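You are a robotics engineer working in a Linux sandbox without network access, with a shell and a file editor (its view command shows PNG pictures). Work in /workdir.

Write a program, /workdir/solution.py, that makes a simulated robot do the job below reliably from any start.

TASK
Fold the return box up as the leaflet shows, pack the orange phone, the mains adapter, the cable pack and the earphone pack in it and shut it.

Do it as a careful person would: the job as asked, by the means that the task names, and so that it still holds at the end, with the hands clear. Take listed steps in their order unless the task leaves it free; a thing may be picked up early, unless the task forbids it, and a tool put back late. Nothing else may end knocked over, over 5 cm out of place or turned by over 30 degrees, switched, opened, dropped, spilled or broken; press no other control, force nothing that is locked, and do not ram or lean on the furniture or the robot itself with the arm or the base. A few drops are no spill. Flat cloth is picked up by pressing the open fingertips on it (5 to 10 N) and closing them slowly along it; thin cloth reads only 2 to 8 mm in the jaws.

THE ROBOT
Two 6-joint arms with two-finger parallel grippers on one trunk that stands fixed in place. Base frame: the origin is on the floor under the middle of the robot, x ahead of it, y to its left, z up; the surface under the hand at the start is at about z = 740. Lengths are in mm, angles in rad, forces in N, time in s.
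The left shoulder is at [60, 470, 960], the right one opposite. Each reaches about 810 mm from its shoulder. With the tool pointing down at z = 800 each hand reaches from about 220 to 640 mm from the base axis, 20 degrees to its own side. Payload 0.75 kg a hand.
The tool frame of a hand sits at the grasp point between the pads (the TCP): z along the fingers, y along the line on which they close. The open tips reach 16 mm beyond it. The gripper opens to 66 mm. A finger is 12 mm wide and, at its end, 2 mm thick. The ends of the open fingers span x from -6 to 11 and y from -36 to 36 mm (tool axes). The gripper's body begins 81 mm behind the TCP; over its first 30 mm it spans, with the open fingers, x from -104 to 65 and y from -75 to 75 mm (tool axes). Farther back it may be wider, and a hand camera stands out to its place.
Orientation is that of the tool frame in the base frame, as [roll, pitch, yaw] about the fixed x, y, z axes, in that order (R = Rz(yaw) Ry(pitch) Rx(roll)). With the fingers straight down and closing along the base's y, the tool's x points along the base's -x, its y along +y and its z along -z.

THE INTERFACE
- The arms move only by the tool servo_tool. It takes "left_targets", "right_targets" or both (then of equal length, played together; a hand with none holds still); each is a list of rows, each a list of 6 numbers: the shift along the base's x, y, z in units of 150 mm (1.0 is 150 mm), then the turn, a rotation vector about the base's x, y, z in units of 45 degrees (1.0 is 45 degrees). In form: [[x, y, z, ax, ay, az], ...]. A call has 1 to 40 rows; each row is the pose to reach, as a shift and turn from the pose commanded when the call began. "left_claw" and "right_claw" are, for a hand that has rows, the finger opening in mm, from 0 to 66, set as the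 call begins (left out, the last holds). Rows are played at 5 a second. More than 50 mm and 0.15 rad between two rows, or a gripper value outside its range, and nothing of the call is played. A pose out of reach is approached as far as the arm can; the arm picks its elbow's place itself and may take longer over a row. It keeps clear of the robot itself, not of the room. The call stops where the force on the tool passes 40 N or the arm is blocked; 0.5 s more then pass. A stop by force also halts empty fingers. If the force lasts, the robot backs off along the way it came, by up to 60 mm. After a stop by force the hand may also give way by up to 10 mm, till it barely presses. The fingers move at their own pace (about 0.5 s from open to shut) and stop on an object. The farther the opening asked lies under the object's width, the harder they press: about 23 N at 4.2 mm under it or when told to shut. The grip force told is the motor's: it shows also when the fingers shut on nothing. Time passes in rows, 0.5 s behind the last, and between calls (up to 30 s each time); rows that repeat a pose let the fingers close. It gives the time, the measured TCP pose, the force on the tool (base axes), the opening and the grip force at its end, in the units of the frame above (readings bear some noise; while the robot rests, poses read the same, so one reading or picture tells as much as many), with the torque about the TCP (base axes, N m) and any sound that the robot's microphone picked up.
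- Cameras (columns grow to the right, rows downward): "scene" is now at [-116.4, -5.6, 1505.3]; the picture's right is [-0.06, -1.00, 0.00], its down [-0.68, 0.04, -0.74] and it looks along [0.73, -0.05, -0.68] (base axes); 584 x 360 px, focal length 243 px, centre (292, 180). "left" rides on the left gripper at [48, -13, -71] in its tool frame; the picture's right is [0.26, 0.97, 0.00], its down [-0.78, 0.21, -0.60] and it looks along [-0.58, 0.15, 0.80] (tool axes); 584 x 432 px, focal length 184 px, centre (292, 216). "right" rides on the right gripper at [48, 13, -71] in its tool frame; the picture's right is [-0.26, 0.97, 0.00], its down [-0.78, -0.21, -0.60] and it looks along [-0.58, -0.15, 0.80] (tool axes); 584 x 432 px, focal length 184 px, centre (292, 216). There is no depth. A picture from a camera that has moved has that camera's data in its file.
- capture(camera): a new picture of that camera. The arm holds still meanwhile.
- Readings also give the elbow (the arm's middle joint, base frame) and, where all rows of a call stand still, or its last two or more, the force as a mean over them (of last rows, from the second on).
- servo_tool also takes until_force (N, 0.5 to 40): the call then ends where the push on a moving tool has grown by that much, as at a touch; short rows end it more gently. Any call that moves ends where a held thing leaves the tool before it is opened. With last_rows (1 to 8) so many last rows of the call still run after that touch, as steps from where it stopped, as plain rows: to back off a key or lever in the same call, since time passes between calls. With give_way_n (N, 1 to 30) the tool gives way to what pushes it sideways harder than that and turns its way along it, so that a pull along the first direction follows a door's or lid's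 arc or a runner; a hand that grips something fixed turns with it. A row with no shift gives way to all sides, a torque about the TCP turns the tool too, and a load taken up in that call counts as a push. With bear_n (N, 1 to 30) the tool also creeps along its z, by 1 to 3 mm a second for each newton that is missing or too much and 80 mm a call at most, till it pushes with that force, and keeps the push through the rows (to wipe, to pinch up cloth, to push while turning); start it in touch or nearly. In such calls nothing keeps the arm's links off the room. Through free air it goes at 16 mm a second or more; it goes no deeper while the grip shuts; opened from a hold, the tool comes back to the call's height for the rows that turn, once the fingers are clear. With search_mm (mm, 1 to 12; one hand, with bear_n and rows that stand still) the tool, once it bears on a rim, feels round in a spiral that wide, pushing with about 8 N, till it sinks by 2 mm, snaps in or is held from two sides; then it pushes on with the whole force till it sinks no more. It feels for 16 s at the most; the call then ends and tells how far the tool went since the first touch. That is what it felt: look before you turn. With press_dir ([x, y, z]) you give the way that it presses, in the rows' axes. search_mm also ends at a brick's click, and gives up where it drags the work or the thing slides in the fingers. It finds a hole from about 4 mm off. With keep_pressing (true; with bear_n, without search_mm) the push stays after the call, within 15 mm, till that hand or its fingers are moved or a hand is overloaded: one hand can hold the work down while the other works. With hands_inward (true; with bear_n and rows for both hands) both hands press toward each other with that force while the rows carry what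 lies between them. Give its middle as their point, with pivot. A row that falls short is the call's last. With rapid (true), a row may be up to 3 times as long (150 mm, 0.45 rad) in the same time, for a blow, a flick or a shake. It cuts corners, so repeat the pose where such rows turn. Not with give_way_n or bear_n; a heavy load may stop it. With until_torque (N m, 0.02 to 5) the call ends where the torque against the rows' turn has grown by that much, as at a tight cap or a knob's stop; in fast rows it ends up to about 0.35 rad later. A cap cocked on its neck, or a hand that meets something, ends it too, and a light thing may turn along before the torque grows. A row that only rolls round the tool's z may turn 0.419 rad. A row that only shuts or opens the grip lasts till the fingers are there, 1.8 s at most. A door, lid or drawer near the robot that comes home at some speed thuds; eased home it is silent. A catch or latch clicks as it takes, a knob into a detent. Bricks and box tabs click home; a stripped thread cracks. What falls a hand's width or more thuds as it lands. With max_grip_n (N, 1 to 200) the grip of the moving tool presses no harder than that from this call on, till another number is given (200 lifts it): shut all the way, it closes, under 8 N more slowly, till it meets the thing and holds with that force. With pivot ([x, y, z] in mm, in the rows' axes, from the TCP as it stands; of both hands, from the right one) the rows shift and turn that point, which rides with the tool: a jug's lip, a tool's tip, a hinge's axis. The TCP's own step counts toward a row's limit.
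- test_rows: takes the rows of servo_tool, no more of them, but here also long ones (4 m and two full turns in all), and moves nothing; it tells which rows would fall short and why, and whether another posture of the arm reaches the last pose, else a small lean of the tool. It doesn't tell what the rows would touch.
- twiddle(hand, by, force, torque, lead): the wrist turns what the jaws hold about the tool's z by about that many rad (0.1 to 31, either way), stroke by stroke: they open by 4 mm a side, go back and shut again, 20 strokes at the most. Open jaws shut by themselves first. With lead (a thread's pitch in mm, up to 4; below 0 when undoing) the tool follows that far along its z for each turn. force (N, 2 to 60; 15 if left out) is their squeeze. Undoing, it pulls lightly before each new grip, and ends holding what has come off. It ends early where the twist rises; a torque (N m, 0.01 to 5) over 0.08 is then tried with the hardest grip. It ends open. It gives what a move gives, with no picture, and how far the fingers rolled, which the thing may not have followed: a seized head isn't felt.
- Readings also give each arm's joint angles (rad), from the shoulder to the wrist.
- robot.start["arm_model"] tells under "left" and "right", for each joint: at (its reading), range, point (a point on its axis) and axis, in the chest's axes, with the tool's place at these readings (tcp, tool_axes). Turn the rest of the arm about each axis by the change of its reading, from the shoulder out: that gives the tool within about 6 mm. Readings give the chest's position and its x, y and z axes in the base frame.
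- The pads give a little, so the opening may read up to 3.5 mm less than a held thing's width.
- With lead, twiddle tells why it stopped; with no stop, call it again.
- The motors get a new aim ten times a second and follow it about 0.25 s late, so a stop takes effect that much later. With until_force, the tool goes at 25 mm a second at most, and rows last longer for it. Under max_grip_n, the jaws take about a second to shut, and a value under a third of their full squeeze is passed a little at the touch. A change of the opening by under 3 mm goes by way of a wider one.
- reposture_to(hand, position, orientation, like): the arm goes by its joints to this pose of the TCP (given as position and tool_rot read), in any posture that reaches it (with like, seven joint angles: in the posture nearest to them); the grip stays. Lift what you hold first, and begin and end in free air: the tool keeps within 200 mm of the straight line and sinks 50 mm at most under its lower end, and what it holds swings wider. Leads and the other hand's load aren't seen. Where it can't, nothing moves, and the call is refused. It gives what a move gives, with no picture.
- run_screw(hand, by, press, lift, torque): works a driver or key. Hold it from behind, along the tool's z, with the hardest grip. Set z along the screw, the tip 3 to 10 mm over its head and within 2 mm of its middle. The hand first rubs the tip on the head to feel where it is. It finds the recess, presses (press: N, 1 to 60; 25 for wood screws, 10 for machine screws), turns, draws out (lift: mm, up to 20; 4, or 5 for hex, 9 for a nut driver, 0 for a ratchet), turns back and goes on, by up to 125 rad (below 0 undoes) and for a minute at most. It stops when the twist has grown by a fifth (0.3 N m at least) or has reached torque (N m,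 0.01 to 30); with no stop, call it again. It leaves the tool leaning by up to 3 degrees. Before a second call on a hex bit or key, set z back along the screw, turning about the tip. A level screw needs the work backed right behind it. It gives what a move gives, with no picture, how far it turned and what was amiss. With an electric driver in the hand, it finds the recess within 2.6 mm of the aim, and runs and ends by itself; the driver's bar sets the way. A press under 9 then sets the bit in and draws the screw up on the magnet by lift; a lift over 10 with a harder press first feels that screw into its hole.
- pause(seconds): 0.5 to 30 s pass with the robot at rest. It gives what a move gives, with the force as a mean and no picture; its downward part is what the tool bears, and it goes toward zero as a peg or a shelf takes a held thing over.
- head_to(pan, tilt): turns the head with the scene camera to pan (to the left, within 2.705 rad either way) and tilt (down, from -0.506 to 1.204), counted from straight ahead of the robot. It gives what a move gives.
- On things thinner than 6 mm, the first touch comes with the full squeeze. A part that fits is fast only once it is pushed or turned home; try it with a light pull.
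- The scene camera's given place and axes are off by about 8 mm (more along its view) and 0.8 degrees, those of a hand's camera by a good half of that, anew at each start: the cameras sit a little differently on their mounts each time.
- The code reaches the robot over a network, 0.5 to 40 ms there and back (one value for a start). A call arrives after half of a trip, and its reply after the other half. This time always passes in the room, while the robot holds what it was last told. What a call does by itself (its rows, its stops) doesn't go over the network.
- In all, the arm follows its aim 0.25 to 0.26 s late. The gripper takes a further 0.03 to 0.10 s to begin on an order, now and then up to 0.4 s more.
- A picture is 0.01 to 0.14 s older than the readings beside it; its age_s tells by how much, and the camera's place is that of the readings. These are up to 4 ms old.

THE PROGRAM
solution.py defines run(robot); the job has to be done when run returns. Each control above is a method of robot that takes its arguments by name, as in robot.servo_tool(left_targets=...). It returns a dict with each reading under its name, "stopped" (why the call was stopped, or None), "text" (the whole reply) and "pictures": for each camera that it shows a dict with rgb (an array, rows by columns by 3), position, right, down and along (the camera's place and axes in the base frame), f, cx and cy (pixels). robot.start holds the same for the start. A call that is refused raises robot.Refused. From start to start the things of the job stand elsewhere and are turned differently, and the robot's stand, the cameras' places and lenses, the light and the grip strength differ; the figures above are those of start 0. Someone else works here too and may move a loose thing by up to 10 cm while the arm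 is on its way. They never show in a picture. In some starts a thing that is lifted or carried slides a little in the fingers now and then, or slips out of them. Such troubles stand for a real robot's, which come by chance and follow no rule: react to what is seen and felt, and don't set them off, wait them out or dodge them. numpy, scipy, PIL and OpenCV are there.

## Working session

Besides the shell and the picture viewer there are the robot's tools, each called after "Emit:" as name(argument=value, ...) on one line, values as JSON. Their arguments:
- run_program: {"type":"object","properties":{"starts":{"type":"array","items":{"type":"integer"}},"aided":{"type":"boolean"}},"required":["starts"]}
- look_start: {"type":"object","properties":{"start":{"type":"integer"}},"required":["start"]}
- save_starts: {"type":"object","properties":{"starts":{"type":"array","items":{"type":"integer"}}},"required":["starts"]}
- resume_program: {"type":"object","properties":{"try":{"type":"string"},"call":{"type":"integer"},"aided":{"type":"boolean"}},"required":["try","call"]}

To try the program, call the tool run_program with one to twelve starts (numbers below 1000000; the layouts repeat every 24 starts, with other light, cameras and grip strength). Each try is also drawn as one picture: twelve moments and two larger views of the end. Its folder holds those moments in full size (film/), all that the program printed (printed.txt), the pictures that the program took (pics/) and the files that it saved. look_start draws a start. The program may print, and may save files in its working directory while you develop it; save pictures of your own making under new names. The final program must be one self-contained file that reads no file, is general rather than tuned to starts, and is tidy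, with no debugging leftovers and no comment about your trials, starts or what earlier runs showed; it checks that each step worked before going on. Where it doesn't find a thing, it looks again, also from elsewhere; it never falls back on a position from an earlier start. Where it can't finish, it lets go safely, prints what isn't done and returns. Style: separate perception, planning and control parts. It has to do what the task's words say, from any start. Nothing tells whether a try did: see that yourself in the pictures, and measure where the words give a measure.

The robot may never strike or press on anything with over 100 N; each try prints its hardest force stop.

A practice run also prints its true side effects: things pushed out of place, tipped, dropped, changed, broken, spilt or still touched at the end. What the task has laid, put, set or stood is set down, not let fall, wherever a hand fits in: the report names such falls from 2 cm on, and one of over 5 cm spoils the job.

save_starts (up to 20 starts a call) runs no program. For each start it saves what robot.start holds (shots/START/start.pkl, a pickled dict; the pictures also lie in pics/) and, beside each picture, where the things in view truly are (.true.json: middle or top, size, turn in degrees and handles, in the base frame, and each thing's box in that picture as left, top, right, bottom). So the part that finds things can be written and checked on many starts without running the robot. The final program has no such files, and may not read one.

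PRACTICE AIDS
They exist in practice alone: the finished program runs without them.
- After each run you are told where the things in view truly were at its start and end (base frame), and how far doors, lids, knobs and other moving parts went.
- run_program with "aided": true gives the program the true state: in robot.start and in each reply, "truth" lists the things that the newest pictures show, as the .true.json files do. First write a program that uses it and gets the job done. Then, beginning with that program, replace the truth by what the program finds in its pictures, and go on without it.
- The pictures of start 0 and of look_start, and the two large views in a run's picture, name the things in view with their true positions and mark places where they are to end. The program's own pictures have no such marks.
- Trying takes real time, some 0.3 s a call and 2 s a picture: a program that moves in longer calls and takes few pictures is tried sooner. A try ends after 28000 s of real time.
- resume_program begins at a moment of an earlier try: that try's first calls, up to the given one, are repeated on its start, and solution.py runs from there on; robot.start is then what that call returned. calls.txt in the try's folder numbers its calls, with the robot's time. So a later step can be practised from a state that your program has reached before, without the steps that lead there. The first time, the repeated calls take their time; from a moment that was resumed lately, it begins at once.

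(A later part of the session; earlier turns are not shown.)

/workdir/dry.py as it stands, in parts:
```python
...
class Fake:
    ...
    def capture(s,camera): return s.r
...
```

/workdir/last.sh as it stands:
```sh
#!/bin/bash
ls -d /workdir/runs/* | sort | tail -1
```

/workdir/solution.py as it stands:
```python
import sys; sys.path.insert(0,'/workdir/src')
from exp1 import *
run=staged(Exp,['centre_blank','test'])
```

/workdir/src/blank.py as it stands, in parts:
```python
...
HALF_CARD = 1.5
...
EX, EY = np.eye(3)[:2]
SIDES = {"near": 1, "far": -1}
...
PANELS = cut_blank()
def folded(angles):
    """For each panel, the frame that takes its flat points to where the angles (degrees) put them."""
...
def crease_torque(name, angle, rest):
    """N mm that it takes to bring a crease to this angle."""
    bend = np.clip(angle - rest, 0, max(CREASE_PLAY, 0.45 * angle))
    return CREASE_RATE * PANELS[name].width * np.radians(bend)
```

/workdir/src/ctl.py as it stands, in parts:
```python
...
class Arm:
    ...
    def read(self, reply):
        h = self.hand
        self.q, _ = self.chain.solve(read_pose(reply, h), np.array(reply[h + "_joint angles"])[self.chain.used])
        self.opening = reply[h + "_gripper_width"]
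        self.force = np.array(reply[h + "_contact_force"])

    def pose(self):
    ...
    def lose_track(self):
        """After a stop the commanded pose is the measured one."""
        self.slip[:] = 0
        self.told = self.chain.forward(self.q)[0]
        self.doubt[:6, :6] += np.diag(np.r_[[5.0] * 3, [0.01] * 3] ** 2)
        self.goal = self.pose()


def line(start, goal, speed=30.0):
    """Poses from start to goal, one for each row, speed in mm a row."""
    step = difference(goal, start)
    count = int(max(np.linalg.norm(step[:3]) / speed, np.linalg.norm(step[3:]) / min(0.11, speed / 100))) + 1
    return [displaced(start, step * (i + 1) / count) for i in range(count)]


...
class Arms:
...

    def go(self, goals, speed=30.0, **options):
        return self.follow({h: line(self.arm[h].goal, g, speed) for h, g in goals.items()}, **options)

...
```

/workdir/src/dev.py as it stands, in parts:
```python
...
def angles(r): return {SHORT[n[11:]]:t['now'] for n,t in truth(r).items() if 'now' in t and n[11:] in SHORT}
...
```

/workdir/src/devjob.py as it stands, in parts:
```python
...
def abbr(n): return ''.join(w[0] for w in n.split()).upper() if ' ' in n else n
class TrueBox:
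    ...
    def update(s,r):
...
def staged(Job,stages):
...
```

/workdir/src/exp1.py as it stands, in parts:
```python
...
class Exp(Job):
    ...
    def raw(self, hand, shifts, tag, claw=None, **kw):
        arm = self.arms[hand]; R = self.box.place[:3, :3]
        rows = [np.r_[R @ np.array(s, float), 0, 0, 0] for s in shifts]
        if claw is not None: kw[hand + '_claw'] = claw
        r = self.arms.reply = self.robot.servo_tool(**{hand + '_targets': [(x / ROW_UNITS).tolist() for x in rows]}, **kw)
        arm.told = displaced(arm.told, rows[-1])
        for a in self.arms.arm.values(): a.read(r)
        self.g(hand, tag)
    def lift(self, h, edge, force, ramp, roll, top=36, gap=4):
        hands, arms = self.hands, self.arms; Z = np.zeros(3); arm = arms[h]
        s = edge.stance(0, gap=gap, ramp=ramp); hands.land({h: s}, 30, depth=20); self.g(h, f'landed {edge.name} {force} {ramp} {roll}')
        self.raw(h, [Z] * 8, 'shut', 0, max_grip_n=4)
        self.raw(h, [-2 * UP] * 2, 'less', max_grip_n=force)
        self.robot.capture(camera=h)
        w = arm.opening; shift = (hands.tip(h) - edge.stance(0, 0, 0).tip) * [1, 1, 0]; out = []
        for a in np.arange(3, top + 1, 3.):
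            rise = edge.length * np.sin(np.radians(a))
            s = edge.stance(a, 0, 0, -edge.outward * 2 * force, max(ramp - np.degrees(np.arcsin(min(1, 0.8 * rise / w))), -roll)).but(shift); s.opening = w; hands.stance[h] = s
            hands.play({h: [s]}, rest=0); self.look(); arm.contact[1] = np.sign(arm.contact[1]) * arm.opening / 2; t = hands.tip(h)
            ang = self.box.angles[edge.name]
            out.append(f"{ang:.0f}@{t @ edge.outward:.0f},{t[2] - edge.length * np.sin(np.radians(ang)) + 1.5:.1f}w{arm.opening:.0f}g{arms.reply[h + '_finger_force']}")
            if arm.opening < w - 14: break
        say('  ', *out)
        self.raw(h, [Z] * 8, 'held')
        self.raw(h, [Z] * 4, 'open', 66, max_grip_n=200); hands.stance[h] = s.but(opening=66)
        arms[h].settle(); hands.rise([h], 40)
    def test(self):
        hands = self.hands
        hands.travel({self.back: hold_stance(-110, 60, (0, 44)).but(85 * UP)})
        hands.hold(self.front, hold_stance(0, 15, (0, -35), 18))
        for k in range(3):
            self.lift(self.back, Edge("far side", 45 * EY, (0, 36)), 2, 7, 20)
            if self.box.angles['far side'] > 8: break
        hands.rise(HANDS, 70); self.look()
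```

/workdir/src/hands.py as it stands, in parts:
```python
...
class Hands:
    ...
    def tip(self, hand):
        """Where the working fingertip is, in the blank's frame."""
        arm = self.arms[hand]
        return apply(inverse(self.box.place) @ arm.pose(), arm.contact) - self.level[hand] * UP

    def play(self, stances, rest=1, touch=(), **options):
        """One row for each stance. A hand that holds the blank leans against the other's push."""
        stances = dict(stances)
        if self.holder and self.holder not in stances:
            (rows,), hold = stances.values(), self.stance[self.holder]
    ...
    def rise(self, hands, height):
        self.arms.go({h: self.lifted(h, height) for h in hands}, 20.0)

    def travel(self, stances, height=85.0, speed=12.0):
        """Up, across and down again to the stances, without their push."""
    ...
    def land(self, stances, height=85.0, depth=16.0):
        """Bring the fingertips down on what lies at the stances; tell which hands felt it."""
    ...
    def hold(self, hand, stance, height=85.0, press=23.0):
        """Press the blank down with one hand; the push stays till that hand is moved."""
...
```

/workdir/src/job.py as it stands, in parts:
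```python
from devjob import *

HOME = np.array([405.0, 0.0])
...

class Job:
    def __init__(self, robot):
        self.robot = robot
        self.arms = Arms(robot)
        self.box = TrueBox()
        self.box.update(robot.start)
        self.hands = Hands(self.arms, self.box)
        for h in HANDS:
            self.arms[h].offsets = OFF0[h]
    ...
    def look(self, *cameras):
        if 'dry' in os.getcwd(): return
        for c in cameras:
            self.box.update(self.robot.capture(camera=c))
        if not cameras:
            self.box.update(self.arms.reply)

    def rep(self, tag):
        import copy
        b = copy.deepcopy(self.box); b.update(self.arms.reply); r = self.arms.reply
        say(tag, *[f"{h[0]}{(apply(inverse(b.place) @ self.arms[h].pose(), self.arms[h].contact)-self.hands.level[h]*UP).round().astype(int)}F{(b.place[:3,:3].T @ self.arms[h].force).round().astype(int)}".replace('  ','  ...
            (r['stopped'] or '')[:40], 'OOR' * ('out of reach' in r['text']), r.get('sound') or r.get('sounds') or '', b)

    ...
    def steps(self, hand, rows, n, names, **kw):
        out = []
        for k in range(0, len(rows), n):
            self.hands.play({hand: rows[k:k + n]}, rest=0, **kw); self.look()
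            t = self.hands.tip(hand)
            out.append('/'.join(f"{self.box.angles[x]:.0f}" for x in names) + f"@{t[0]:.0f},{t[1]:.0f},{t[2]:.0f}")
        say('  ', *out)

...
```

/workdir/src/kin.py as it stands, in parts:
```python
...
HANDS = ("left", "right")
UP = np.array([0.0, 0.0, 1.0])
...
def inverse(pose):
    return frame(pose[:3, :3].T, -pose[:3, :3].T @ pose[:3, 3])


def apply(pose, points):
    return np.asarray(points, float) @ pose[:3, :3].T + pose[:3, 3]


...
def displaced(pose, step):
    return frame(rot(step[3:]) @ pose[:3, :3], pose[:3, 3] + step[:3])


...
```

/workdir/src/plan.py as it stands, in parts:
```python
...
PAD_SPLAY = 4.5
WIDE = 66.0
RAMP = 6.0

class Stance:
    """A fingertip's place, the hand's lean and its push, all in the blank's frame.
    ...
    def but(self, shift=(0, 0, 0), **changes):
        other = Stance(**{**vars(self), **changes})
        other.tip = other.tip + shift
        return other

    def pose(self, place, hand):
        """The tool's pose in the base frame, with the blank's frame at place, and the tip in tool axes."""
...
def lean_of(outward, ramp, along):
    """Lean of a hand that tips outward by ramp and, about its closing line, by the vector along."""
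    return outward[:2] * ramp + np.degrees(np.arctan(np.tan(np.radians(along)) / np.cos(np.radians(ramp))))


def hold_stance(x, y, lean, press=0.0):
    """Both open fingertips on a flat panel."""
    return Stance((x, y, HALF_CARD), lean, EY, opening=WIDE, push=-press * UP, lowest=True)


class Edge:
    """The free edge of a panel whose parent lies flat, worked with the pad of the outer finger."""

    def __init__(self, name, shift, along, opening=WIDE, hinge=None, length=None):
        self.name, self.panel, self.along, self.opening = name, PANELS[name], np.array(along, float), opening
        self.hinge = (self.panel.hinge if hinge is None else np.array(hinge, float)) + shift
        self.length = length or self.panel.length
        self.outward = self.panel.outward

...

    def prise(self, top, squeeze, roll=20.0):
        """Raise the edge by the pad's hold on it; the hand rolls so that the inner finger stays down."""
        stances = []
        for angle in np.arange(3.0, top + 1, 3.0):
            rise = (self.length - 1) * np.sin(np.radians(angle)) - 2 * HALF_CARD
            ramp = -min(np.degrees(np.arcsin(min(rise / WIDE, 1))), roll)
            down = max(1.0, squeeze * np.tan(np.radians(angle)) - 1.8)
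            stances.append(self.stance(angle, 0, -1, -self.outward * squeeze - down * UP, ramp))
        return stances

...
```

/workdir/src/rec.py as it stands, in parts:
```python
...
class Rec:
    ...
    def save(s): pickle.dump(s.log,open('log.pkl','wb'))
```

```bash
cd /workdir && python3 -c "
from PIL import Image
im=Image.open('runs/035_start0/pics/072_right.png'); a=im.resize((1168,864),Image.LANCZOS); a.save('v/a.png')
im.crop((220,170,380,290)).resize((1120,840),Image.BICUBIC).save('v/b.png')"
```

```text
(no output)
```

View /workdir/v/a.png

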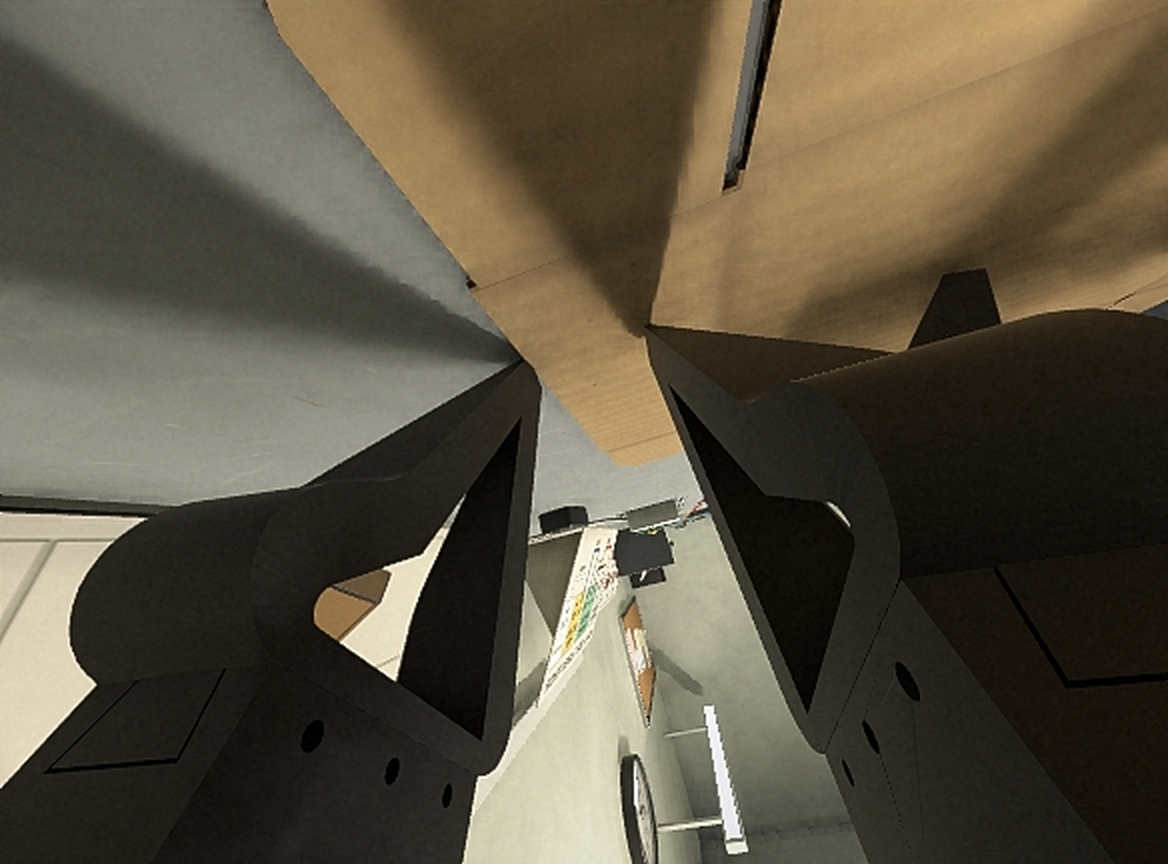

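```bash
cd /workdir && python3 - <<'E'
s=open('src/exp1.py').read()
s=s.replace("self.raw(h, [Z] * 8, 'shut', 0, max_grip_n=4)","self.raw(h, [edge.outward * -k for k in (2, 4, 6, 8, 8, 8, 8, 8)], 'shut', 0, max_grip_n=max(4, force))").replace("        self.robot.capture(camera=h)\n","")
s=s.replace("0.8 * rise / w))), -roll)","0.5 * rise / max(w, 1)))), ramp - roll)").replace("-edge.outward * 2 * force","-edge.outward * 1.5 * force")
s=s.replace("""        for k in range(3):
            self.lift(self.back, Edge("far side", 45 * EY, (0, 36)), 2, 7, 20)
            if self.box.angles['far side'] > 8: break""","""        for force in (1.5, 3, 6, 9):
            self.lift(self.back, Edge("far side", 45 * EY, (0, 36)), force, 7, 0)
            if self.box.angles['far side'] > 8: break""").replace("        self.raw(h, [Z] * 4, 'open', 66, max_grip_n=200);","        self.raw(h, [Z] * 4, 'open', 66, max_grip_n=200);")
open('src/exp1.py','w').write(s)
E
python3 dry.py 0
```

```text
resume at call 30
left min [ 0.7  0.5  1.4  0.2  0.5 -1.7] max [ 0.8  0.9  1.6  1.   0.9 -0.9] last [ 0.8  0.6  1.6  0.8  0.6 -1.4] minabs q4 0.47
right min [ 0.5  0.4  0.9  0.3  0.7 -1.5] max [ 0.7  1.1  1.7  0.9  1.  -1. ] last [ 0.6  0.8  1.1  0.7  0.9 -1.2] minabs q4 0.7
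126 calls
```

Emit:
resume_program(try="026_start0", call=30, aided=true)

```text
start 0: the program ran to its end; ended at 121 s after 78 calls; force stops 0; side effects: none; picture: runs/036_start0/film.png
truly, at the start (base frame, mm): return box middle [408.0, 26.0, 741.0], turned 165.0 degrees; orange phone middle [404.0, 377.0, 748.0], turned 114.0 degrees; return box inside top [408.0, 24.0, 743.0], turned 165.0 degrees; mains adapter middle [635.0, 276.0, 751.0], turned 11.0 degrees; cable pack middle [383.0, -351.0, 750.0], turned -24.0 degrees; earphone pack middle [629.0, -350.0, 749.0], turned 174.0 degrees; return box right front ear middle [314.0, 154.0, 741.0], turned to -0.0 degrees (shut 90.0, open 0.0); return box right side middle [288.0, 57.0, 741.0], turned to 0.0 degrees (shut 90.0, open 0.0); return box front wall middle [433.0, 122.0, 741.0], turned to -0.0 degrees (shut 90.0, open 0.0); return box wall top middle [440.0, 149.0, 741.0], turned to -0.0 degrees (shut 90.0, open 0.0); return box inner wall middle [447.0, 175.0, 741.0], turned to -0.0 degrees (shut 90.0, open 0.0); return box lid middle [359.0, -160.0, 741.0], turned to -0.0 degrees (shut 90.0, open 0.0); return box right lid wing middle [249.0, -134.0, 741.0], turned to 0.0 degrees (shut 90.0, open 0.0); return box lid flap middle [337.0, -246.0, 741.0], turned to 0.0 degrees (shut 90.0, open 0.0); return box right back ear middle [264.0, -38.0, 741.0], turned to 0.0 degrees (shut 90.0, open 0.0); return box back wall middle [383.0, -70.0, 741.0], turned to -0.0 degrees (shut 90.0, open 0.0)
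truly, at the end (base frame, mm): return box middle [401.0, 11.0, 741.0], turned 179.0 degrees; orange phone middle [404.0, 377.0, 748.0], turned 114.0 degrees; return box inside top [401.0, 10.0, 743.0], turned 179.0 degrees; mains adapter middle [635.0, 276.0, 751.0], turned 11.0 degrees; cable pack middle [383.0, -351.0, 750.0], turned -24.0 degrees; earphone pack middle [629.0, -350.0, 749.0], turned 174.0 degrees; return box left side middle [520.0, 10.0, 757.0], turned to 37.9 degrees (shut 90.0, open 0.0); return box left back ear middle [518.0, -89.0, 757.0], turned to 0.0 degrees (shut 90.0, open 0.0); return box back wall middle [400.0, -87.0, 741.0], turned to 0.0 degrees (shut 90.0, open 0.0); return box front wall middle [403.0, 110.0, 742.0], turned to 0.2 degrees (shut 90.0, open 0.0); return box right side middle [278.0, 13.0, 742.0], turned to 0.2 degrees (shut 90.0, open 0.0); return box left front ear middle [521.0, 110.0, 757.0], turned to 0.0 degrees (shut 90.0, open 0.0); return box right back ear middle [276.0, -85.0, 742.0], turned to 0.2 degrees (shut 90.0, open 0.0); return box left lid wing middle [511.0, -186.0, 742.0], turned to 0.4 degrees (shut 90.0, open 0.0); return box wall top middle [403.0, 138.0, 742.0], turned to 0.0 degrees (shut 90.0, open 0.0); return box lid middle [398.0, -181.0, 741.0], turned to -0.0 degrees (shut 90.0, open 0.0)
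truly, parts that move: return box right front ear turns from 90 (shut) to 0 (open) degrees: -0 at the start, -0 to -0 on the way, 0 at the end; return box right side turns from 90 (shut) to 0 (open) degrees: 0 at the start, 0 to 0.2 on the way, 0.2 at the end; return box front wall turns from 90 (shut) to 0 (open) degrees: -0 at the start, -0 to 0.2 on the way, 0.2 at the end; return box wall top turns from 90 (shut) to 0 (open) degrees: -0 at the start, -0 to 0.1 on the way, 0 at the end; return box inner wall turns from 90 (shut) to 0 (open) degrees: -0 at the start, -0 to -0 on the way, 0 at the end; return box lid turns from 90 (shut) to 0 (open) degrees: -0 at the start, -0 to -0 on the way, -0 at the end; return box right lid wing turns from 90 (shut) to 0 (open) degrees: 0 at the start, 0 to 0.1 on the way, 0.1 at the end; return box lid flap turns from 90 (shut) to 0 (open) degrees: 0 at the start, 0 to 0.3 on the way, 0.3 at the end
```

```bash
cd /workdir && cat $(./last.sh)/out.txt
```

```text
landed far side 1.5 7 0 [-153.9   42.8   -1. ] F [ 9  9 12] w 65.0 g 0.0 [402 2 179.7]  
shut [-150.5   43.6   -0.8] F [-20 -10   4] w 54.7 g 2.3 [402 2 179.7]  
less [-150.3   43.7   -0.7] F [-6 -3  5] w 54.4 g 2.2 [402 2 179.7]  
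   3@146,1.3w50g2.4 4@146,1.6w50g1.7 4@145,1.7w50g1.9 1@135,8.4w39g0.0
held [-115.9   43.1   11.4] F [-10  -7  -6] w 2.9 g 0.1 [401 3 179.4] FS1 
open [-147.1   42.7    7.6] F [-9 -6 -6] w 65.6 g 0.1 [401 3 179.4] FS1 
landed far side 3 7 0 [-157.9   43.6   -1. ] F [18 14 14] w 64.3 g 0.0 [401 3 179.4] FS1 
shut [-155.    44.4   -1.1] F [-20 -11   5] w 53.8 g 2.9 [401 3 179.4] FS1 
less [-154.8   44.4   -1.2] F [-20 -10   7] w 53.8 g 2.5 [401 3 179.4] FS1 
   3@145,0.9w44g2.1 1@136,6.7w33g0.0
held [-120.3   39.4    9.6] F [-1  1 -4] w 0.0 g 0.0 [401 3 179.4] FS1 
open [-120.7   38.6   12.4] F [-1 -1 -3] w 65.9 g 0.0 [401 3 179.4] FS1 
landed far side 6 7 0 [-156.6   44.    -1.1] F [17 13 12] w 64.6 g 0.0 [401 3 179.4] FS1 
shut [-148.2   46.3   -1.1] F [-11  -5   5] w 41.9 g 2.8 [401 3 179.4] FS1 
less [-145.7   46.7   -1.1] F [-9 -4  4] w 35.2 g 4.8 [401 3 179.4] FS1 
   7@145,-0.2w36g6.3 9@145,-0.0w36g5.8 14@144,0.0w36g5.9 19@143,-0.3w36g6.2 25@141,-0.4w36g5.6 26@141,-0.4w35g5.1 27@140,-0.3w35g4.3 31@139,-0.4w35g4.6 33@138,-0.2w35g4.8 38@136,-0.2w35g3.7 47@131,-1.6w30g3.4 60@121,-8.7w23g1.6
held [-106.9   40.6   34.7] F [-13  -4  -1] w 2.9 g 7.9 [401 4 179.2] FS78 
open [-133.3   35.2   29.3] F [-15  -8  -3] w 65.9 g 0.5 [401 4 179.1] FS44 
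== test call 108 clock 121.3 out [401 11 179.2] FS38
```

```bash
cd /workdir && python3 - <<'E'
s=open('src/plan.py').read()
s=s[:s.index('class Edge:')]+'''def blend(keys, step):
    """Crease angles that lead through the given sets of angles in steps of about so many degrees."""
    keys = [np.array(k, float) for k in keys]
    rows = [keys[0]]
    for first, last in zip(keys, keys[1:]):
        count = int(np.abs(last - first).sum() / step) + 1
        rows += [first + (last - first) * (k + 1) / count for k in range(count)]
    return rows


class Edge:
    """The free edge at the end of a run of panels whose parent lies flat, worked with the outer finger's pad."""

    def __init__(self, names, shift, along, opening=WIDE):
        self.names, self.along, self.opening = list(names), np.array(along, float), opening
        self.panel = PANELS[self.names[-1]]
        self.outward = self.panel.outward
        self.end = self.panel.hinge + shift + self.panel.length * self.outward - HALF_CARD * UP

    def radial(self, angle):
        return np.cos(np.radians(angle)) * self.outward + np.sin(np.radians(angle)) * UP

    def corner(self, angles):
        """The edge's outer corner."""
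        return apply(folded(dict(zip(self.names, angles)))[self.names[-1]], self.end)

    def stance(self, angles, margin=0.0, gap=0.0, push=(0, 0, 0), ramp=RAMP, opening=WIDE):
        """The pad lies gap outside the edge, with its tip margin past it."""
        tip = self.corner(angles) + gap * self.outward - margin * self.radial(max(sum(angles), 90 - ramp - PAD_SPLAY))
        tip[2] = max(tip[2], -HALF_CARD)
        return Stance(tip, lean_of(self.outward, ramp, self.along), self.panel.axis, self.outward, opening, push, True)

    def prise(self, top, squeeze, opening):
        """Raise the edge from the table by the pad's hold on it."""
        return [self.stance(a, push=-self.outward * squeeze, opening=opening) for a in blend([np.zeros(len(top)), top], 3.5)[1:]]

    def bending_force(self, angles, rest, margin):
        """The push at the edge that bends the crease which gives way first."""
        lengths = np.cumsum([PANELS[n].length for n in self.names][::-1])[::-1] - margin
        forces = [crease_torque(n, a, r) / length for n, a, r, length in zip(self.names, angles, rest, lengths)]
        return forces[0] if angles[0] < 85 else forces[-1]

    def sweep(self, keys, ramp=RAMP):
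        """Push an edge that stands off the table on through the given sets of angles."""
        margin, stances = min(10.0, self.corner(keys[0])[2] + HALF_CARD), []
        for angles in blend(keys, 6.0):
            slope = sum(angles)
            push = self.radial(slope + 90) * self.bending_force(angles, keys[0], margin * (slope > 85))
            push -= self.radial(slope) * np.interp(slope, [35, 70], [4.0, 0.0])
            lean = np.interp(slope, [30, 90], [RAMP, ramp])
            stances.append(self.stance(angles, margin, 0, push, lean, self.opening if slope > 45 else WIDE))
        return stances


def ear_swing(name, side_angle, top, height=22.0, radius=46.0, lean=20.0):
    """Shut fingers swing an ear in about its upright crease."""
    panel = PANELS[name]
    sign, end = np.sign(panel.hinge[:2])
    spot = np.array([sign * (99 + height), panel.hinge[1], 0.0]) + panel.outward * radius
    rows = []
    for angle in np.r_[np.arange(-14, top - 3, 9.0), top]:
        place = folded({panel.parent: side_angle, name: angle})[name]
        rows.append(Stance(apply(place, spot) - place[:3, 2] * np.interp(angle, [0, 90], [14, 7]), (0, end * lean), EY))
    return rows


FRONT = ["front wall", "wall top", "inner wall"]


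def roll_over(rest, radius=33.0):
    """The inner fingertip rolls the inner wall over and down while the outer finger comes to back the front wall."""
    spot, stances = np.array([0.0, -130 - radius, -HALF_CARD]), []
    for angles in blend([rest, (91, 42, 42), (91, 88, 88)], 9.0):
        slope = sum(angles)
        place = folded(dict(zip(FRONT, angles)))["inner wall"]
        tip = apply(place, spot) - EY * np.interp(slope, [150, 210], [2.0, 0.0])
        backing = tip[1] + 75.5 + np.interp(slope, [190, 225], [14.0, 0.0])
        opening = 56.0 if slope < 190 else min(56.0, backing)
        push = place[:3, 2] * np.interp(slope, [sum(rest), 180, 230, 260], [0.0, 5.0, 6.0, 2.0])
        push[1] = max(push[1], 0.0)
        stances.append(Stance(tip, (0, -np.interp(slope, [130, 220], [15.0, 0.0])), EX, EY, opening, push))
    return stances
'''
s=s.replace('RAMP = 6.0','RAMP = 7.0')
open('src/plan.py','w').write(s)

s=open('src/ctl.py').read()
s=s.replace('''    def go(self, goals''','''    def nudge(self, hand, shifts, claw=None, **extras):
        """Shift the commanded pose as it stands, so that a press on something lasts."""
        arm = self.arm[hand]
        rows = [displaced(arm.told, np.r_[shift, 0, 0, 0]) for shift in shifts]
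        stopped = self.play({hand: rows}, {} if claw is None else {hand: claw}, extras)
        arm.free = False
        if stopped:
            arm.lose_track()
        return stopped

    def go(self, goals''')
open('src/ctl.py','w').write(s)

s=open('src/hands.py').read()
s=s.replace('''        arm = self.arms[hand]
        return apply(inverse(self.box.place) @ arm.pose(), arm.contact) - self.level[hand] * UP
''','''        arm = self.arms[hand]
        point = np.array([arm.contact[0], np.sign(arm.contact[1]) * arm.opening / 2, arm.contact[2]])
        return apply(inverse(self.box.place) @ arm.pose(), point) - self.level[hand] * UP

    def nudge(self, hand, shifts, claw=None, **options):
        return self.arms.nudge(hand, np.array(shifts, float) @ self.box.place[:3, :3].T, claw, **options)
''')
open('src/hands.py','w').write(s)
s=open('src/ctl.py').read()
s=s.replace('''        self.force = np.array(reply[h + "_contact_force"])''','''        self.force = np.array(reply[h + "_contact_force"])
        self.grip = reply[h + "_finger_force"]''')
open('src/ctl.py','w').write(s)

s=open('src/job.py').read()
s=s[:s.index('EARS =')]+s[s.index('class Job'):]
s=s.replace("(apply(inverse(b.place) @ self.arms[h].pose(), self.arms[h].contact)-self.hands.level[h]*UP).round().astype(int)}F{(b.place[:3,:3].T @ self.arms[h].force).round().astype(int)}\"","Hands.tip(SimpleNamespace(arms=self.arms,box=b,level=self.hands.level),h).round().astype(int)}F{(b.place[:3,:3].T @ self.arms[h].force).round().astype(int)}w{self.arms[h].opening:.0f}g{r[h+'_finger_force']:.0f}\"")
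s=s.replace("from devjob import *","from devjob import *\nfrom types import SimpleNamespace")
s=s[:s.index('    def prise')]+'''    def prise(self, hand, edge, top, grip=6.0, height=85):
        hands, arm, flat = self.hands, self.arms[hand], np.zeros(len(top))
        landed = hands.land({hand: edge.stance(flat, gap=5.0)}, height, depth=14)
        hands.nudge(hand, [-edge.outward * min(k, 8) for k in range(2, 18, 2)], 0, max_grip_n=grip)
        for _ in range(4):
            width = arm.opening
            hands.nudge(hand, [np.zeros(3)] * 2)
            if width - arm.opening < 0.7: break
        self.rep(f'shut {landed}')
        shift = (hands.tip(hand) - edge.corner(flat)) * [1, 1, 0]
        if 'dry' in os.getcwd(): shift, arm.opening = 0 * shift, 36
        rows = [s.but(shift) for s in edge.prise(top, 1.5 * grip, arm.opening)]
        hands.stance[hand] = rows[0]
        hands.play({hand: rows}, rest=0); self.rep('lifted')
        hands.nudge(hand, [np.zeros(3)] * 10); self.rep('waited')
        good = arm.grip > 2 and arm.opening > 1.5
        hands.nudge(hand, [np.zeros(3)] * 2, WIDE, max_grip_n=200)
        hands.go({hand: rows[-1].but(edge.outward * 32 + 5 * UP, opening=WIDE, push=(0, 0, 0))}, 10); self.look(); self.rep(f'let go {good}')
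        if 'dry' in os.getcwd(): self.box.angles.update(zip(edge.names, np.array(top) * .8))

    def sweep(self, hand, edge, keys, ramp=RAMP, hold=22):
        hands, rest = self.hands, [self.box.angles[n] for n in edge.names]
        rows = edge.sweep([rest] + keys, ramp)
        hands.travel({hand: edge.stance(rest, 10, 8)}, 20, 6)
        hands.play({hand: [rows[0].but(edge.outward * 3, push=-2 * UP)] + rows}, rest=hold); self.rep('top')
        back = int(0.45 * len(rows) * sum(keys[-1]) / (sum(keys[-1]) - sum(rest))) + 2
        hands.play({hand: [s.but(push=(0, 0, 0), opening=rows[-1].opening) for s in rows[::-1]][1:back]}, touch=[hand]); self.look(); self.rep('back')
        if 'dry' in os.getcwd(): self.box.angles.update(zip(edge.names, np.array(keys[-1]) * .6))

    def fold(self, hand, edge, lift, keys, ramp=RAMP, grip=6.0):
        for attempt in range(4):
            if edge.corner([self.box.angles[n] for n in edge.names])[2] > 6: break
            self.prise(hand, edge, lift, grip, 25 if attempt else 85)
        else: raise RuntimeError('prise')
        self.sweep(hand, edge, keys, ramp)

    def fold_sides(self):
        hands = self.hands
        hands.hold(self.back, hold_stance(-45, 22, (0, 38), 18))
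        self.fold(self.front, Edge(["near side"], 8 * EY, (0, -25)), [42], [[127]])
        hands.rise(HANDS, 70); self.look()
        hands.travel({self.back: hold_stance(-110, 60, (0, 44)).but(85 * UP)})
        hands.hold(self.front, hold_stance(40, 15, (0, -35), 18))
        self.fold(self.back, Edge(["far side"], 45 * EY, (0, 36)), [42], [[127]])
        hands.rise(HANDS, 70); self.look('scene')

    def fold_ears(self):
        hands = self.hands
        for end, hand, holder, sign, top in (("front", self.front, self.back, -1, 132), ("back", self.back, self.front, 1, 146)):
            hands.travel({hand: Stance((60, sign * 120, 90), (0, sign * 25), EY)})
            hands.hold(holder, hold_stance(0, -sign * 8, (0, -sign * 28), 16)); self.look()
            for side in SIDES:
                name = f"{side} {end} ear"
                rows = ear_swing(name, self.box.angles[f"{side} side"] + 4, top)
                hands.travel({hand: rows[0]})
                hands.play({hand: rows}, rest=15, touch=[hand]); self.rep('top')
                hands.play({hand: rows[-2:-9:-1]}, touch=[hand]); self.look()
            hands.rise(HANDS, 80); self.look('scene')

    def lift_front(self):
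        hands = self.hands
        hands.travel({self.front: Stance((0, -170, 90), (0, 0), EX)})
        hands.hold(self.back, hold_stance(0, 30, (0, 40)).but(opening=30)); self.look()
        self.fold(self.front, Edge(FRONT, 0 * EY, (8, 0)), [25, 20, 20], [[88, 25, 25], [92, 52, 52]], 25, 5)

    def roll_front(self):
        hands, hand = self.hands, self.front
        hands.rise([hand], 110); self.look()
        rows = roll_over([self.box.angles[n] for n in FRONT])
        hands.travel({hand: rows[0].but(-10 * EY + 4 * UP, push=(0, 0, 0))}, 110)
        self.steps(hand, rows, 1, FRONT, touch=[hand]); self.rep('down')
        hands.nudge(hand, [np.zeros(3)] * 5, 0, max_grip_n=15); self.rep('pinched')
        hands.nudge(hand, [np.zeros(3)] * 2, 30, max_grip_n=200); self.rep('open'); hands.stance[hand] = rows[-1].but(opening=30)
        hands.rise(HANDS, 90); self.look('scene', hand)
'''
open('src/job.py','w').write(s)
E
cat > solution.py <<'E'
import sys; sys.path.insert(0,'/workdir/src')
from job import *
run=staged(Job,['centre_blank','fold_sides','fold_ears','lift_front','roll_front'])
E
python3 dry.py 0; tail -12 /tmp/dry/out.txt | cut -c1-300
```

```text
resume at call 30
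left min [ 0.6  0.2  1.  -0.   0.3 -1.8] max [1.1 0.9 2.1 1.2 1.2 0.9] last [ 0.9  0.7  1.2 -0.   1.2  0.9] minabs q4 0.28
right min [ 0.5  0.3  0.7  0.3  0.4 -2.1] max [ 0.9  1.1  2.1  1.4  1.1 -0.9] last [ 0.7  0.5  1.8  1.   0.6 -1.6] minabs q4 0.37
194 calls
shut [] l[ 0 -141 -7]F[-6 4 -6]w0g0 r[ 21 66 -64]F[-3 -3 -7]w30g0    [400 4 179.6] NS76? FS76?
lifted l[ 5 -109 75]F[-6 4 -6]w0g0 r[ 25 59 -61]F[-3 -3 -7]w30g0    [400 4 179.6] NS76? FS76?
waited l[ 5 -109 75]F[-6 4 -6]w0g0 r[ 25 59 -61]F[-3 -3 -7]w30g0    [400 4 179.6] NS76? FS76?
let go False l[ 0 -176 74]F[-6 4 -6]w66g0 r[ 25 59 -61]F[-3 -3 -7]w30g0    [400 4 179.6] NS76? FS76?
top l[ 1 -37 37]F[-6 4 -6]w66g0 r[ 20 67 -65]F[-3 -3 -7]w30g0    [400 4 179.6] NS76? FS76?
back l[ 0 -92 87]F[-6 4 -6]w66g0 r[ 21 66 -64]F[-3 -3 -7]w30g0    [400 4 179.6] NS76? FS76?
== lift_front call 199 clock 33.6 out [400 4 179.6] FW55 WT31 IW31 NS76? FS76?
   55/31/31@0,-90,76 55/31/31@1,-81,76 55/31/31@2,-72,75 55/31/31@2,-64,72 55/31/31@2,-56,69 55/31/31@3,-50,64 55/31/31@3,-44,59 55/31/31@2,-39,52 55/31/31@2,-40,46 55/31/31@2,-39,41 55/31/31@2,-40,36 55/31/31@2,-41,32 55/31/31@2,-42,28 55/31/31@2,-45,24 55/31/31@2,-48,20 55/31/31@1,-52,18 55/31/31@
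down l[ -1 -63 18]F[-6 4 -6]w13g0 r[ 21 66 -64]F[-3 -3 -7]w30g0    [400 4 179.6] NS76? FS76?
pinched l[ -1 -69 18]F[-6 4 -6]w0g0 r[ 21 66 -64]F[-3 -3 -7]w30g0    [400 4 179.6] NS76? FS76?
open l[ -1 -54 18]F[-6 4 -6]w30g0 r[ 21 66 -64]F[-3 -3 -7]w30g0    [400 4 179.6] NS76? FS76?
== roll_front call 224 clock 33.6 out [400 4 179.6] FW55 WT31 IW31 NS76? FS76?
```

Emit:
resume_program(try="026_start0", call=30, aided=true)

```text
start 0: the program crashed; ended at 384 s after 235 calls; force stops 0; side effects: rb box is still touched; picture: runs/037_start0/film.png
truly, at the start (base frame, mm): return box middle [408.0, 26.0, 741.0], turned 165.0 degrees; orange phone middle [404.0, 377.0, 748.0], turned 114.0 degrees; return box inside top [408.0, 24.0, 743.0], turned 165.0 degrees; mains adapter middle [635.0, 276.0, 751.0], turned 11.0 degrees; cable pack middle [383.0, -351.0, 750.0], turned -24.0 degrees; earphone pack middle [629.0, -350.0, 749.0], turned 174.0 degrees; return box right front ear middle [314.0, 154.0, 741.0], turned to -0.0 degrees (shut 90.0, open 0.0); return box right side middle [288.0, 57.0, 741.0], turned to 0.0 degrees (shut 90.0, open 0.0); return box front wall middle [433.0, 122.0, 741.0], turned to -0.0 degrees (shut 90.0, open 0.0); return box wall top middle [440.0, 149.0, 741.0], turned to -0.0 degrees (shut 90.0, open 0.0); return box inner wall middle [447.0, 175.0, 741.0], turned to -0.0 degrees (shut 90.0, open 0.0); return box lid middle [359.0, -160.0, 741.0], turned to -0.0 degrees (shut 90.0, open 0.0); return box right lid wing middle [249.0, -134.0, 741.0], turned to 0.0 degrees (shut 90.0, open 0.0); return box lid flap middle [337.0, -246.0, 741.0], turned to 0.0 degrees (shut 90.0, open 0.0); return box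 right back ear middle [264.0, -38.0, 741.0], turned to 0.0 degrees (shut 90.0, open 0.0); return box back wall middle [383.0, -70.0, 741.0], turned to -0.0 degrees (shut 90.0, open 0.0)
truly, at the end (base frame, mm): return box middle [385.0, 2.0, 741.0], turned 179.0 degrees; orange phone middle [404.0, 377.0, 748.0], turned 114.0 degrees; return box inside top [385.0, 1.0, 743.0], turned 179.0 degrees; cable pack middle [383.0, -351.0, 750.0], turned -24.0 degrees; earphone pack middle [629.0, -350.0, 749.0], turned 174.0 degrees; return box back wall middle [383.0, -97.0, 741.0], turned to 0.2 degrees (shut 90.0, open 0.0); return box left back ear middle [465.0, -74.0, 773.0], turned to 81.4 degrees (shut 90.0, open 0.0); return box right back ear middle [304.0, -72.0, 772.0], turned to 78.8 degrees (shut 90.0, open 0.0); return box inner wall middle [388.0, 156.0, 742.0], turned to -0.1 degrees (shut 90.0, open 0.0); return box wall top middle [387.0, 129.0, 742.0], turned to -0.2 degrees (shut 90.0, open 0.0); return box front wall middle [387.0, 101.0, 742.0], turned to 0.2 degrees (shut 90.0, open 0.0); return box left side middle [492.0, 0.0, 765.0], turned to 70.8 degrees (shut 90.0, open 0.0); return box right side middle [279.0, 4.0, 765.0], turned to 74.6 degrees (shut 90.0, open 0.0); return box left front ear middle [467.0, 79.0, 774.0], turned to 74.5 degrees (shut 90.0, open 0.0); return box right front ear middle [307.0, 84.0, 772.0], turned to 71.3 degrees (shut 90.0, open 0.0); return box lid middle [381.0, -190.0, 742.0], turned to -0.2 degrees (shut 90.0, open 0.0)
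truly, parts that move: return box right front ear turns from 90 (shut) to 0 (open) degrees: -0 at the start, -2.2 to 128.4 on the way, 71.3 at the end; return box right side turns from 90 (shut) to 0 (open) degrees: 0 at the start, 0 to 135.5 on the way, 74.6 at the end; return box front wall turns from 90 (shut) to 0 (open) degrees: -0 at the start, -0 to 0.7 on the way, 0.2 at the end; return box wall top turns from 90 (shut) to 0 (open) degrees: -0 at the start, -0.6 to 0.1 on the way, -0.2 at the end; return box inner wall turns from 90 (shut) to 0 (open) degrees: -0 at the start, -0.6 to -0 on the way, -0.1 at the end; return box lid turns from 90 (shut) to 0 (open) degrees: -0 at the start, -0.2 to -0 on the way, -0.2 at the end; return box right lid wing turns from 90 (shut) to 0 (open) degrees: 0 at the start, 0 to 0.2 on the way, 0.2 at the end; return box lid flap turns from 90 (shut) to 0 (open) degrees: 0 at the start, 0 to 0.3 on the way, 0.3 at the end
Traceback (most recent call last):
  File "/workdir/src/devjob.py", line 37, in run
    getattr(job,name)(); say('==',name,'call',base+rec.n,'clock',job.arms.reply['clock'],'out',job.box)
    ~~~~~~~~~~~~~~~~~^^
  File "/workdir/src/job.py", line 128, in lift_front
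    self.fold(self.front, Edge(FRONT, 0 * EY, (8, 0)), [25, 20, 20], [[88, 25, 25], [92, 52, 52]], 25, 5)
    ~~~~~~~~~^^^^^^^^^^^^^^^^^^^^^^^^^^^^^^^^^^^^^^^^^^^^^^^^^^^^^^^^^^^^^^^^^^^^^^^^^^^^^^^^^^^^^^^^^^^^
  File "/workdir/src/job.py", line 98, in fold
    else: raise RuntimeError('prise')
          ^^^^^^^^^^^^^^^^^^^^^^^^^^^
RuntimeError: prise
```

```bash
cd /workdir && cat $(./last.sh)/out.txt
```

```text
shut [] l[150 7 -7]F[ 14 -19 14]w62g6 r[-45 23 1]F[-3 -8 23]w66g0    [401 3 179.7] 
lifted l[103 3 37]F[ 2 -2 -6]w36g0 r[-43 22 1]F[-14 -10 24]w64g0    [399 1 179.7] NS1
waited l[84 3 42]F[-2 3 -4]w0g18 r[-43 22 1]F[-13 -9 25]w64g0    [399 1 179.9] NS1
let go False l[168 8 36]F[-7 11 -4]w66g0 r[-43 22 1]F[-11 -8 24]w64g0    [398 1 179.8] NS1
shut [] l[147 8 -6]F[ 9 -13 9]w57g4 r[-44 22 1]F[-9 -5 25]w64g0    [397 0 179.9] NS1
lifted l[115 7 37]F[ 6 -1 -5]w45g1 r[-44 22 1]F[-8 -5 25]w64g0    [397 0 179.9] NS72
waited l[99 7 40]F[ 3 2 -5]w17g1 r[-43 22 1]F[-7 -5 25]w64g0    [397 0 179.9] NS93
let go False l[166 9 38]F[-7 12 -5]w66g0 r[-44 22 1]F[-8 -5 25]w64g0    [397 -0 179.8] NS44
top l[69 4 31]F[ 8 -7 4]w66g0 r[-44 22 1]F[ 3 5 28]w66g0    [397 -0 179.9] NS136 NFE-2 NBE-2
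back l[122 8 34]F[-8 11 -5]w66g0 r[-45 22 1]F[ 2 1 29]w66g0    [397 -0 179.8] NS78 NFE-1 NBE-1
shut ['right'] l[39 16 1]F[ 0 3 27]w66g0 r[-145 45 -1]F[-17 -7 3]w36g3    [392 -5 179.4] NS77 NFE-1 NBE-1
lifted l[38 16 1]F[ 0 9 28]w66g0 r[-101 33 32]F[-14 -9 -6]w12g0    [392 -5 179.2] NS77 NFE-1 NBE-1 FS4
waited l[38 16 1]F[ 1 9 27]w66g1 r[-95 34 34]F[-11 -7 -5]w0g18    [392 -5 179.2] NS77 NFE-1 NBE-1 FS4
let go False l[39 15 1]F[ 3 7 26]w66g0 r[-166 45 35]F[17 9 3]w66g0    [393 -5 179.4] NS77 NFE-1 NBE-1 FS4
shut ['right'] l[39 16 2]F[ 4 5 27]w66g0 r[-145 45 -1]F[-14 -6 3]w38g4    [393 -4 179.1] NS77 NFE-1 NBE-1 FS4
lifted l[39 16 2]F[ 4 5 26]w66g0 r[-118 40 36]F[-15 -7 -4]w28g2    [393 -4 179.1] NS77 NFE-1 NBE-1 FS65
waited l[39 16 1]F[ 5 4 26]w66g0 r[-102 39 38]F[-18 -8 1]w3g7    [393 -4 179.1] NS77 NFE-1 NBE-1 FS84
let go True l[39 16 1]F[ 4 4 27]w66g0 r[-164 44 39]F[17 10 2]w66g0    [393 -4 179.2] NS77 NFE-1 NBE-1 FS42
top l[39 16 1]F[ 7 -2 28]w66g0 r[-70 45 31]F[-8 -5 -3]w66g1    [393 -3 179.1] NS77 NFE-1 NBE-1 FS135 FFE-1 FBE-1
back l[39 16 1]F[-1 -2 28]w66g0 r[-118 46 34]F[13 9 3]w66g0    [393 -3 179.1] NS77 NFE-1 NBE-1 FS77 FFE-1 FBE-1
== fold_sides call 138 clock 186.5 out [388 3 178.7] NS77 NFE-1 NBE-1 FS77 FFE-1 FBE-1
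top l[ 66 -48 28]F[ 6 -8 1]w0g17 r[1 8 1]F[-3 -8 24]w65g0    [389 4 178.6] NS75 NFE128 NBE-1 FS77 FFE-1 FBE-1
top l[-67 -46 27]F[ 10 -11 3]w0g18 r[0 8 1]F[ 1 -3 24]w65g0    [388 3 178.3] NS75 NFE72 NBE-1 FS76 FFE134 FBE-1
top l[ 1 -9 1]F[ 2 0 23]w66g0 r[71 38 27]F[3 5 3]w0g16    [386 -6 179.2] NS77 NFE72 NBE141 FS72 FFE75 FBE-1
top l[ 1 -8 1]F[-1 0 23]w66g0 r[-75 36 29]F[10 9 2]w0g16    [386 -6 179.1] NS75 NFE72 NBE79 FS71 FFE75 FBE145
== fold_ears call 187 clock 277.0 out [383 -0 179.1] NS75 NFE71 NBE79 FS71 FFE75 FBE82
shut ['left'] l[ -3 -176 -1]F[ 12 -15 13]w60g4 r[-1 30 1]F[-1 -4 22]w30g0    [385 2 179.2] NS75 NFE71 NBE79 FS71 FFE75 FBE82
lifted l[ 4 -111 73]F[ 4 -6 -3]w27g0 r[-1 30 1]F[-2 2 23]w30g0    [385 2 178.9] FW1 NS75 NFE71 NBE79 FS71 FFE75 FBE82
waited l[ 4 -96 77]F[ 1 -2 -1]w0g0 r[-1 30 1]F[-1 1 22]w30g0    [385 2 179.0] FW1 NS75 NFE71 NBE79 FS71 FFE75 FBE82
let go False l[ -1 -175 72]F[-9 9 -3]w66g0 r[-1 30 1]F[-1 1 22]w30g0    [385 2 179.0] FW1 NS75 NFE71 NBE79 FS71 FFE74 FBE82
shut ['left'] l[ -1 -176 -2]F[ 10 -16 13]w58g5 r[-1 30 1]F[ 0 2 21]w30g0    [385 2 178.9] NS75 NFE71 NBE79 FS71 FFE74 FBE82
lifted l[ 5 -113 74]F[ 4 -5 -3]w28g0 r[-1 30 1]F[-1 2 22]w30g0    [385 2 178.9] NS75 NFE71 NBE79 FS71 FFE74 FBE82
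waited l[ 3 -99 77]F[ 4 -5 -1]w0g18 r[-1 30 1]F[-1 3 23]w30g0    [385 2 178.9] NS75 NFE71 NBE79 FS71 FFE74 FBE82
let go False l[ 0 -175 72]F[-9 10 -3]w66g0 r[-1 30 1]F[ 0 2 22]w30g0    [385 2 178.9] NS75 NFE71 NBE79 FS71 FFE74 FBE82
shut ['left'] l[ 1 -179 -1]F[ 10 -14 15]w60g3 r[-1 30 1]F[ 0 1 22]w30g0    [385 2 178.9] NS75 NFE71 NBE79 FS71 FFE74 FBE82
lifted l[ 7 -114 74]F[ 5 -6 -3]w23g0 r[-1 30 1]F[ 0 4 22]w30g0    [385 2 178.9] NS75 NFE71 NBE79 FS71 FFE74 FBE81
waited l[ 7 -101 77]F[ 0 -1 0]w0g5 r[-1 30 1]F[ 0 3 21]w30g0    [385 2 178.9] NS75 NFE71 NBE79 FS71 FFE74 FBE81
let go False l[ 1 -181 72]F[-8 9 -3]w66g0 r[-1 30 1]F[ 0 3 22]w30g0    [385 2 178.9] NS75 NFE71 NBE79 FS71 FFE74 FBE81
shut ['left'] l[ -1 -182 -2]F[ 13 -17 18]w63g4 r[-1 30 1]F[ 0 2 22]w29g0    [385 2 178.9] NS75 NFE71 NBE79 FS71 FFE74 FBE81
lifted l[ 6 -103 75]F[ 3 -4 -3]w0g6 r[-1 30 1]F[-1 3 22]w30g0    [385 2 178.9] NS75 NFE71 NBE79 FS71 FFE74 FBE81
waited l[ 6 -102 76]F[ 1 -1 -2]w0g5 r[-1 30 1]F[ 0 2 21]w30g0    [385 2 178.9] NS75 NFE71 NBE79 FS71 FFE74 FBE81
let go False l[ 1 -183 71]F[-9 9 -4]w66g0 r[-1 30 1]F[ 0 2 22]w30g0    [385 2 178.9] NS75 NFE71 NBE79 FS71 FFE74 FBE81
```

```bash
cd /workdir && python3 - <<'E'
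s=open('src/job.py').read()
s=s.replace("0, max_grip_n=grip)\n        for _ in range(4):","0, max_grip_n=10)\n        for _ in range(4):")
s=s.replace("        self.rep(f'shut {landed}')\n","        self.rep(f'shut {landed}')\n        hands.nudge(hand, [-2 * UP, -4 * UP], max_grip_n=grip); self.rep('down')\n")
s=s.replace("hands.play({hand: rows}, rest=0); self.rep('lifted')","self.steps(hand, rows, 5, edge.names); self.rep('lifted')")
s=s.replace('''f"@{t[0]:.0f},{t[1]:.0f},{t[2]:.0f}")''','''f"@{t[0]:.0f},{t[1]:.0f},{t[2]:.0f}w{self.arms[hand].opening:.0f}g{self.arms[hand].grip:.0f}")''')
s=s.replace("25, 5)","25, 7)").replace("grip=6.0","grip=7.0")
s=s.replace('''r.get('sounds') or '', b)''','''r.get('sounds') or '', changed(b))''')
s=s.replace("class Job:",'''SHOWN = {}
def changed(b):
    """Only what moved since the last line."""
    out = [f"[{b.place[0,3]:.0f} {b.place[1,3]:.0f} {b.yaw:.0f}]"] + ([f"t{b.tilt} z{b.z:.0f}"] if b.tilt else [])
    for n, v in b.angles.items():
        if abs(v - SHOWN.get(n, 0)) > 1.5: SHOWN[n] = v; out.append(f"{abbr(n)}{v:.0f}")
    return ' '.join(out)

class Job:''')
open('src/job.py','w').write(s)
s=open('src/plan.py').read()
s=s.replace("top], 3.5)[1:]","top], 1.4)[1:]")
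open('src/plan.py','w').write(s)
E
echo "037 fold_ears" > from.txt; python3 dry.py 0
```

```text
resume at call 187
left min [ 0.7  0.4  1.2 -0.   0.5 -1. ] max [0.9 0.8 1.8 0.5 1.2 0.9] last [ 0.9  0.6  1.2 -0.   1.2  0.9] minabs q4 0.52
right min [ 0.7  0.4  1.4  0.4  0.4 -2.2] max [ 0.8  0.8  1.9  1.5  0.9 -1. ] last [ 0.7  0.4  1.9  1.1  0.5 -1.6] minabs q4 0.43
78 calls
```

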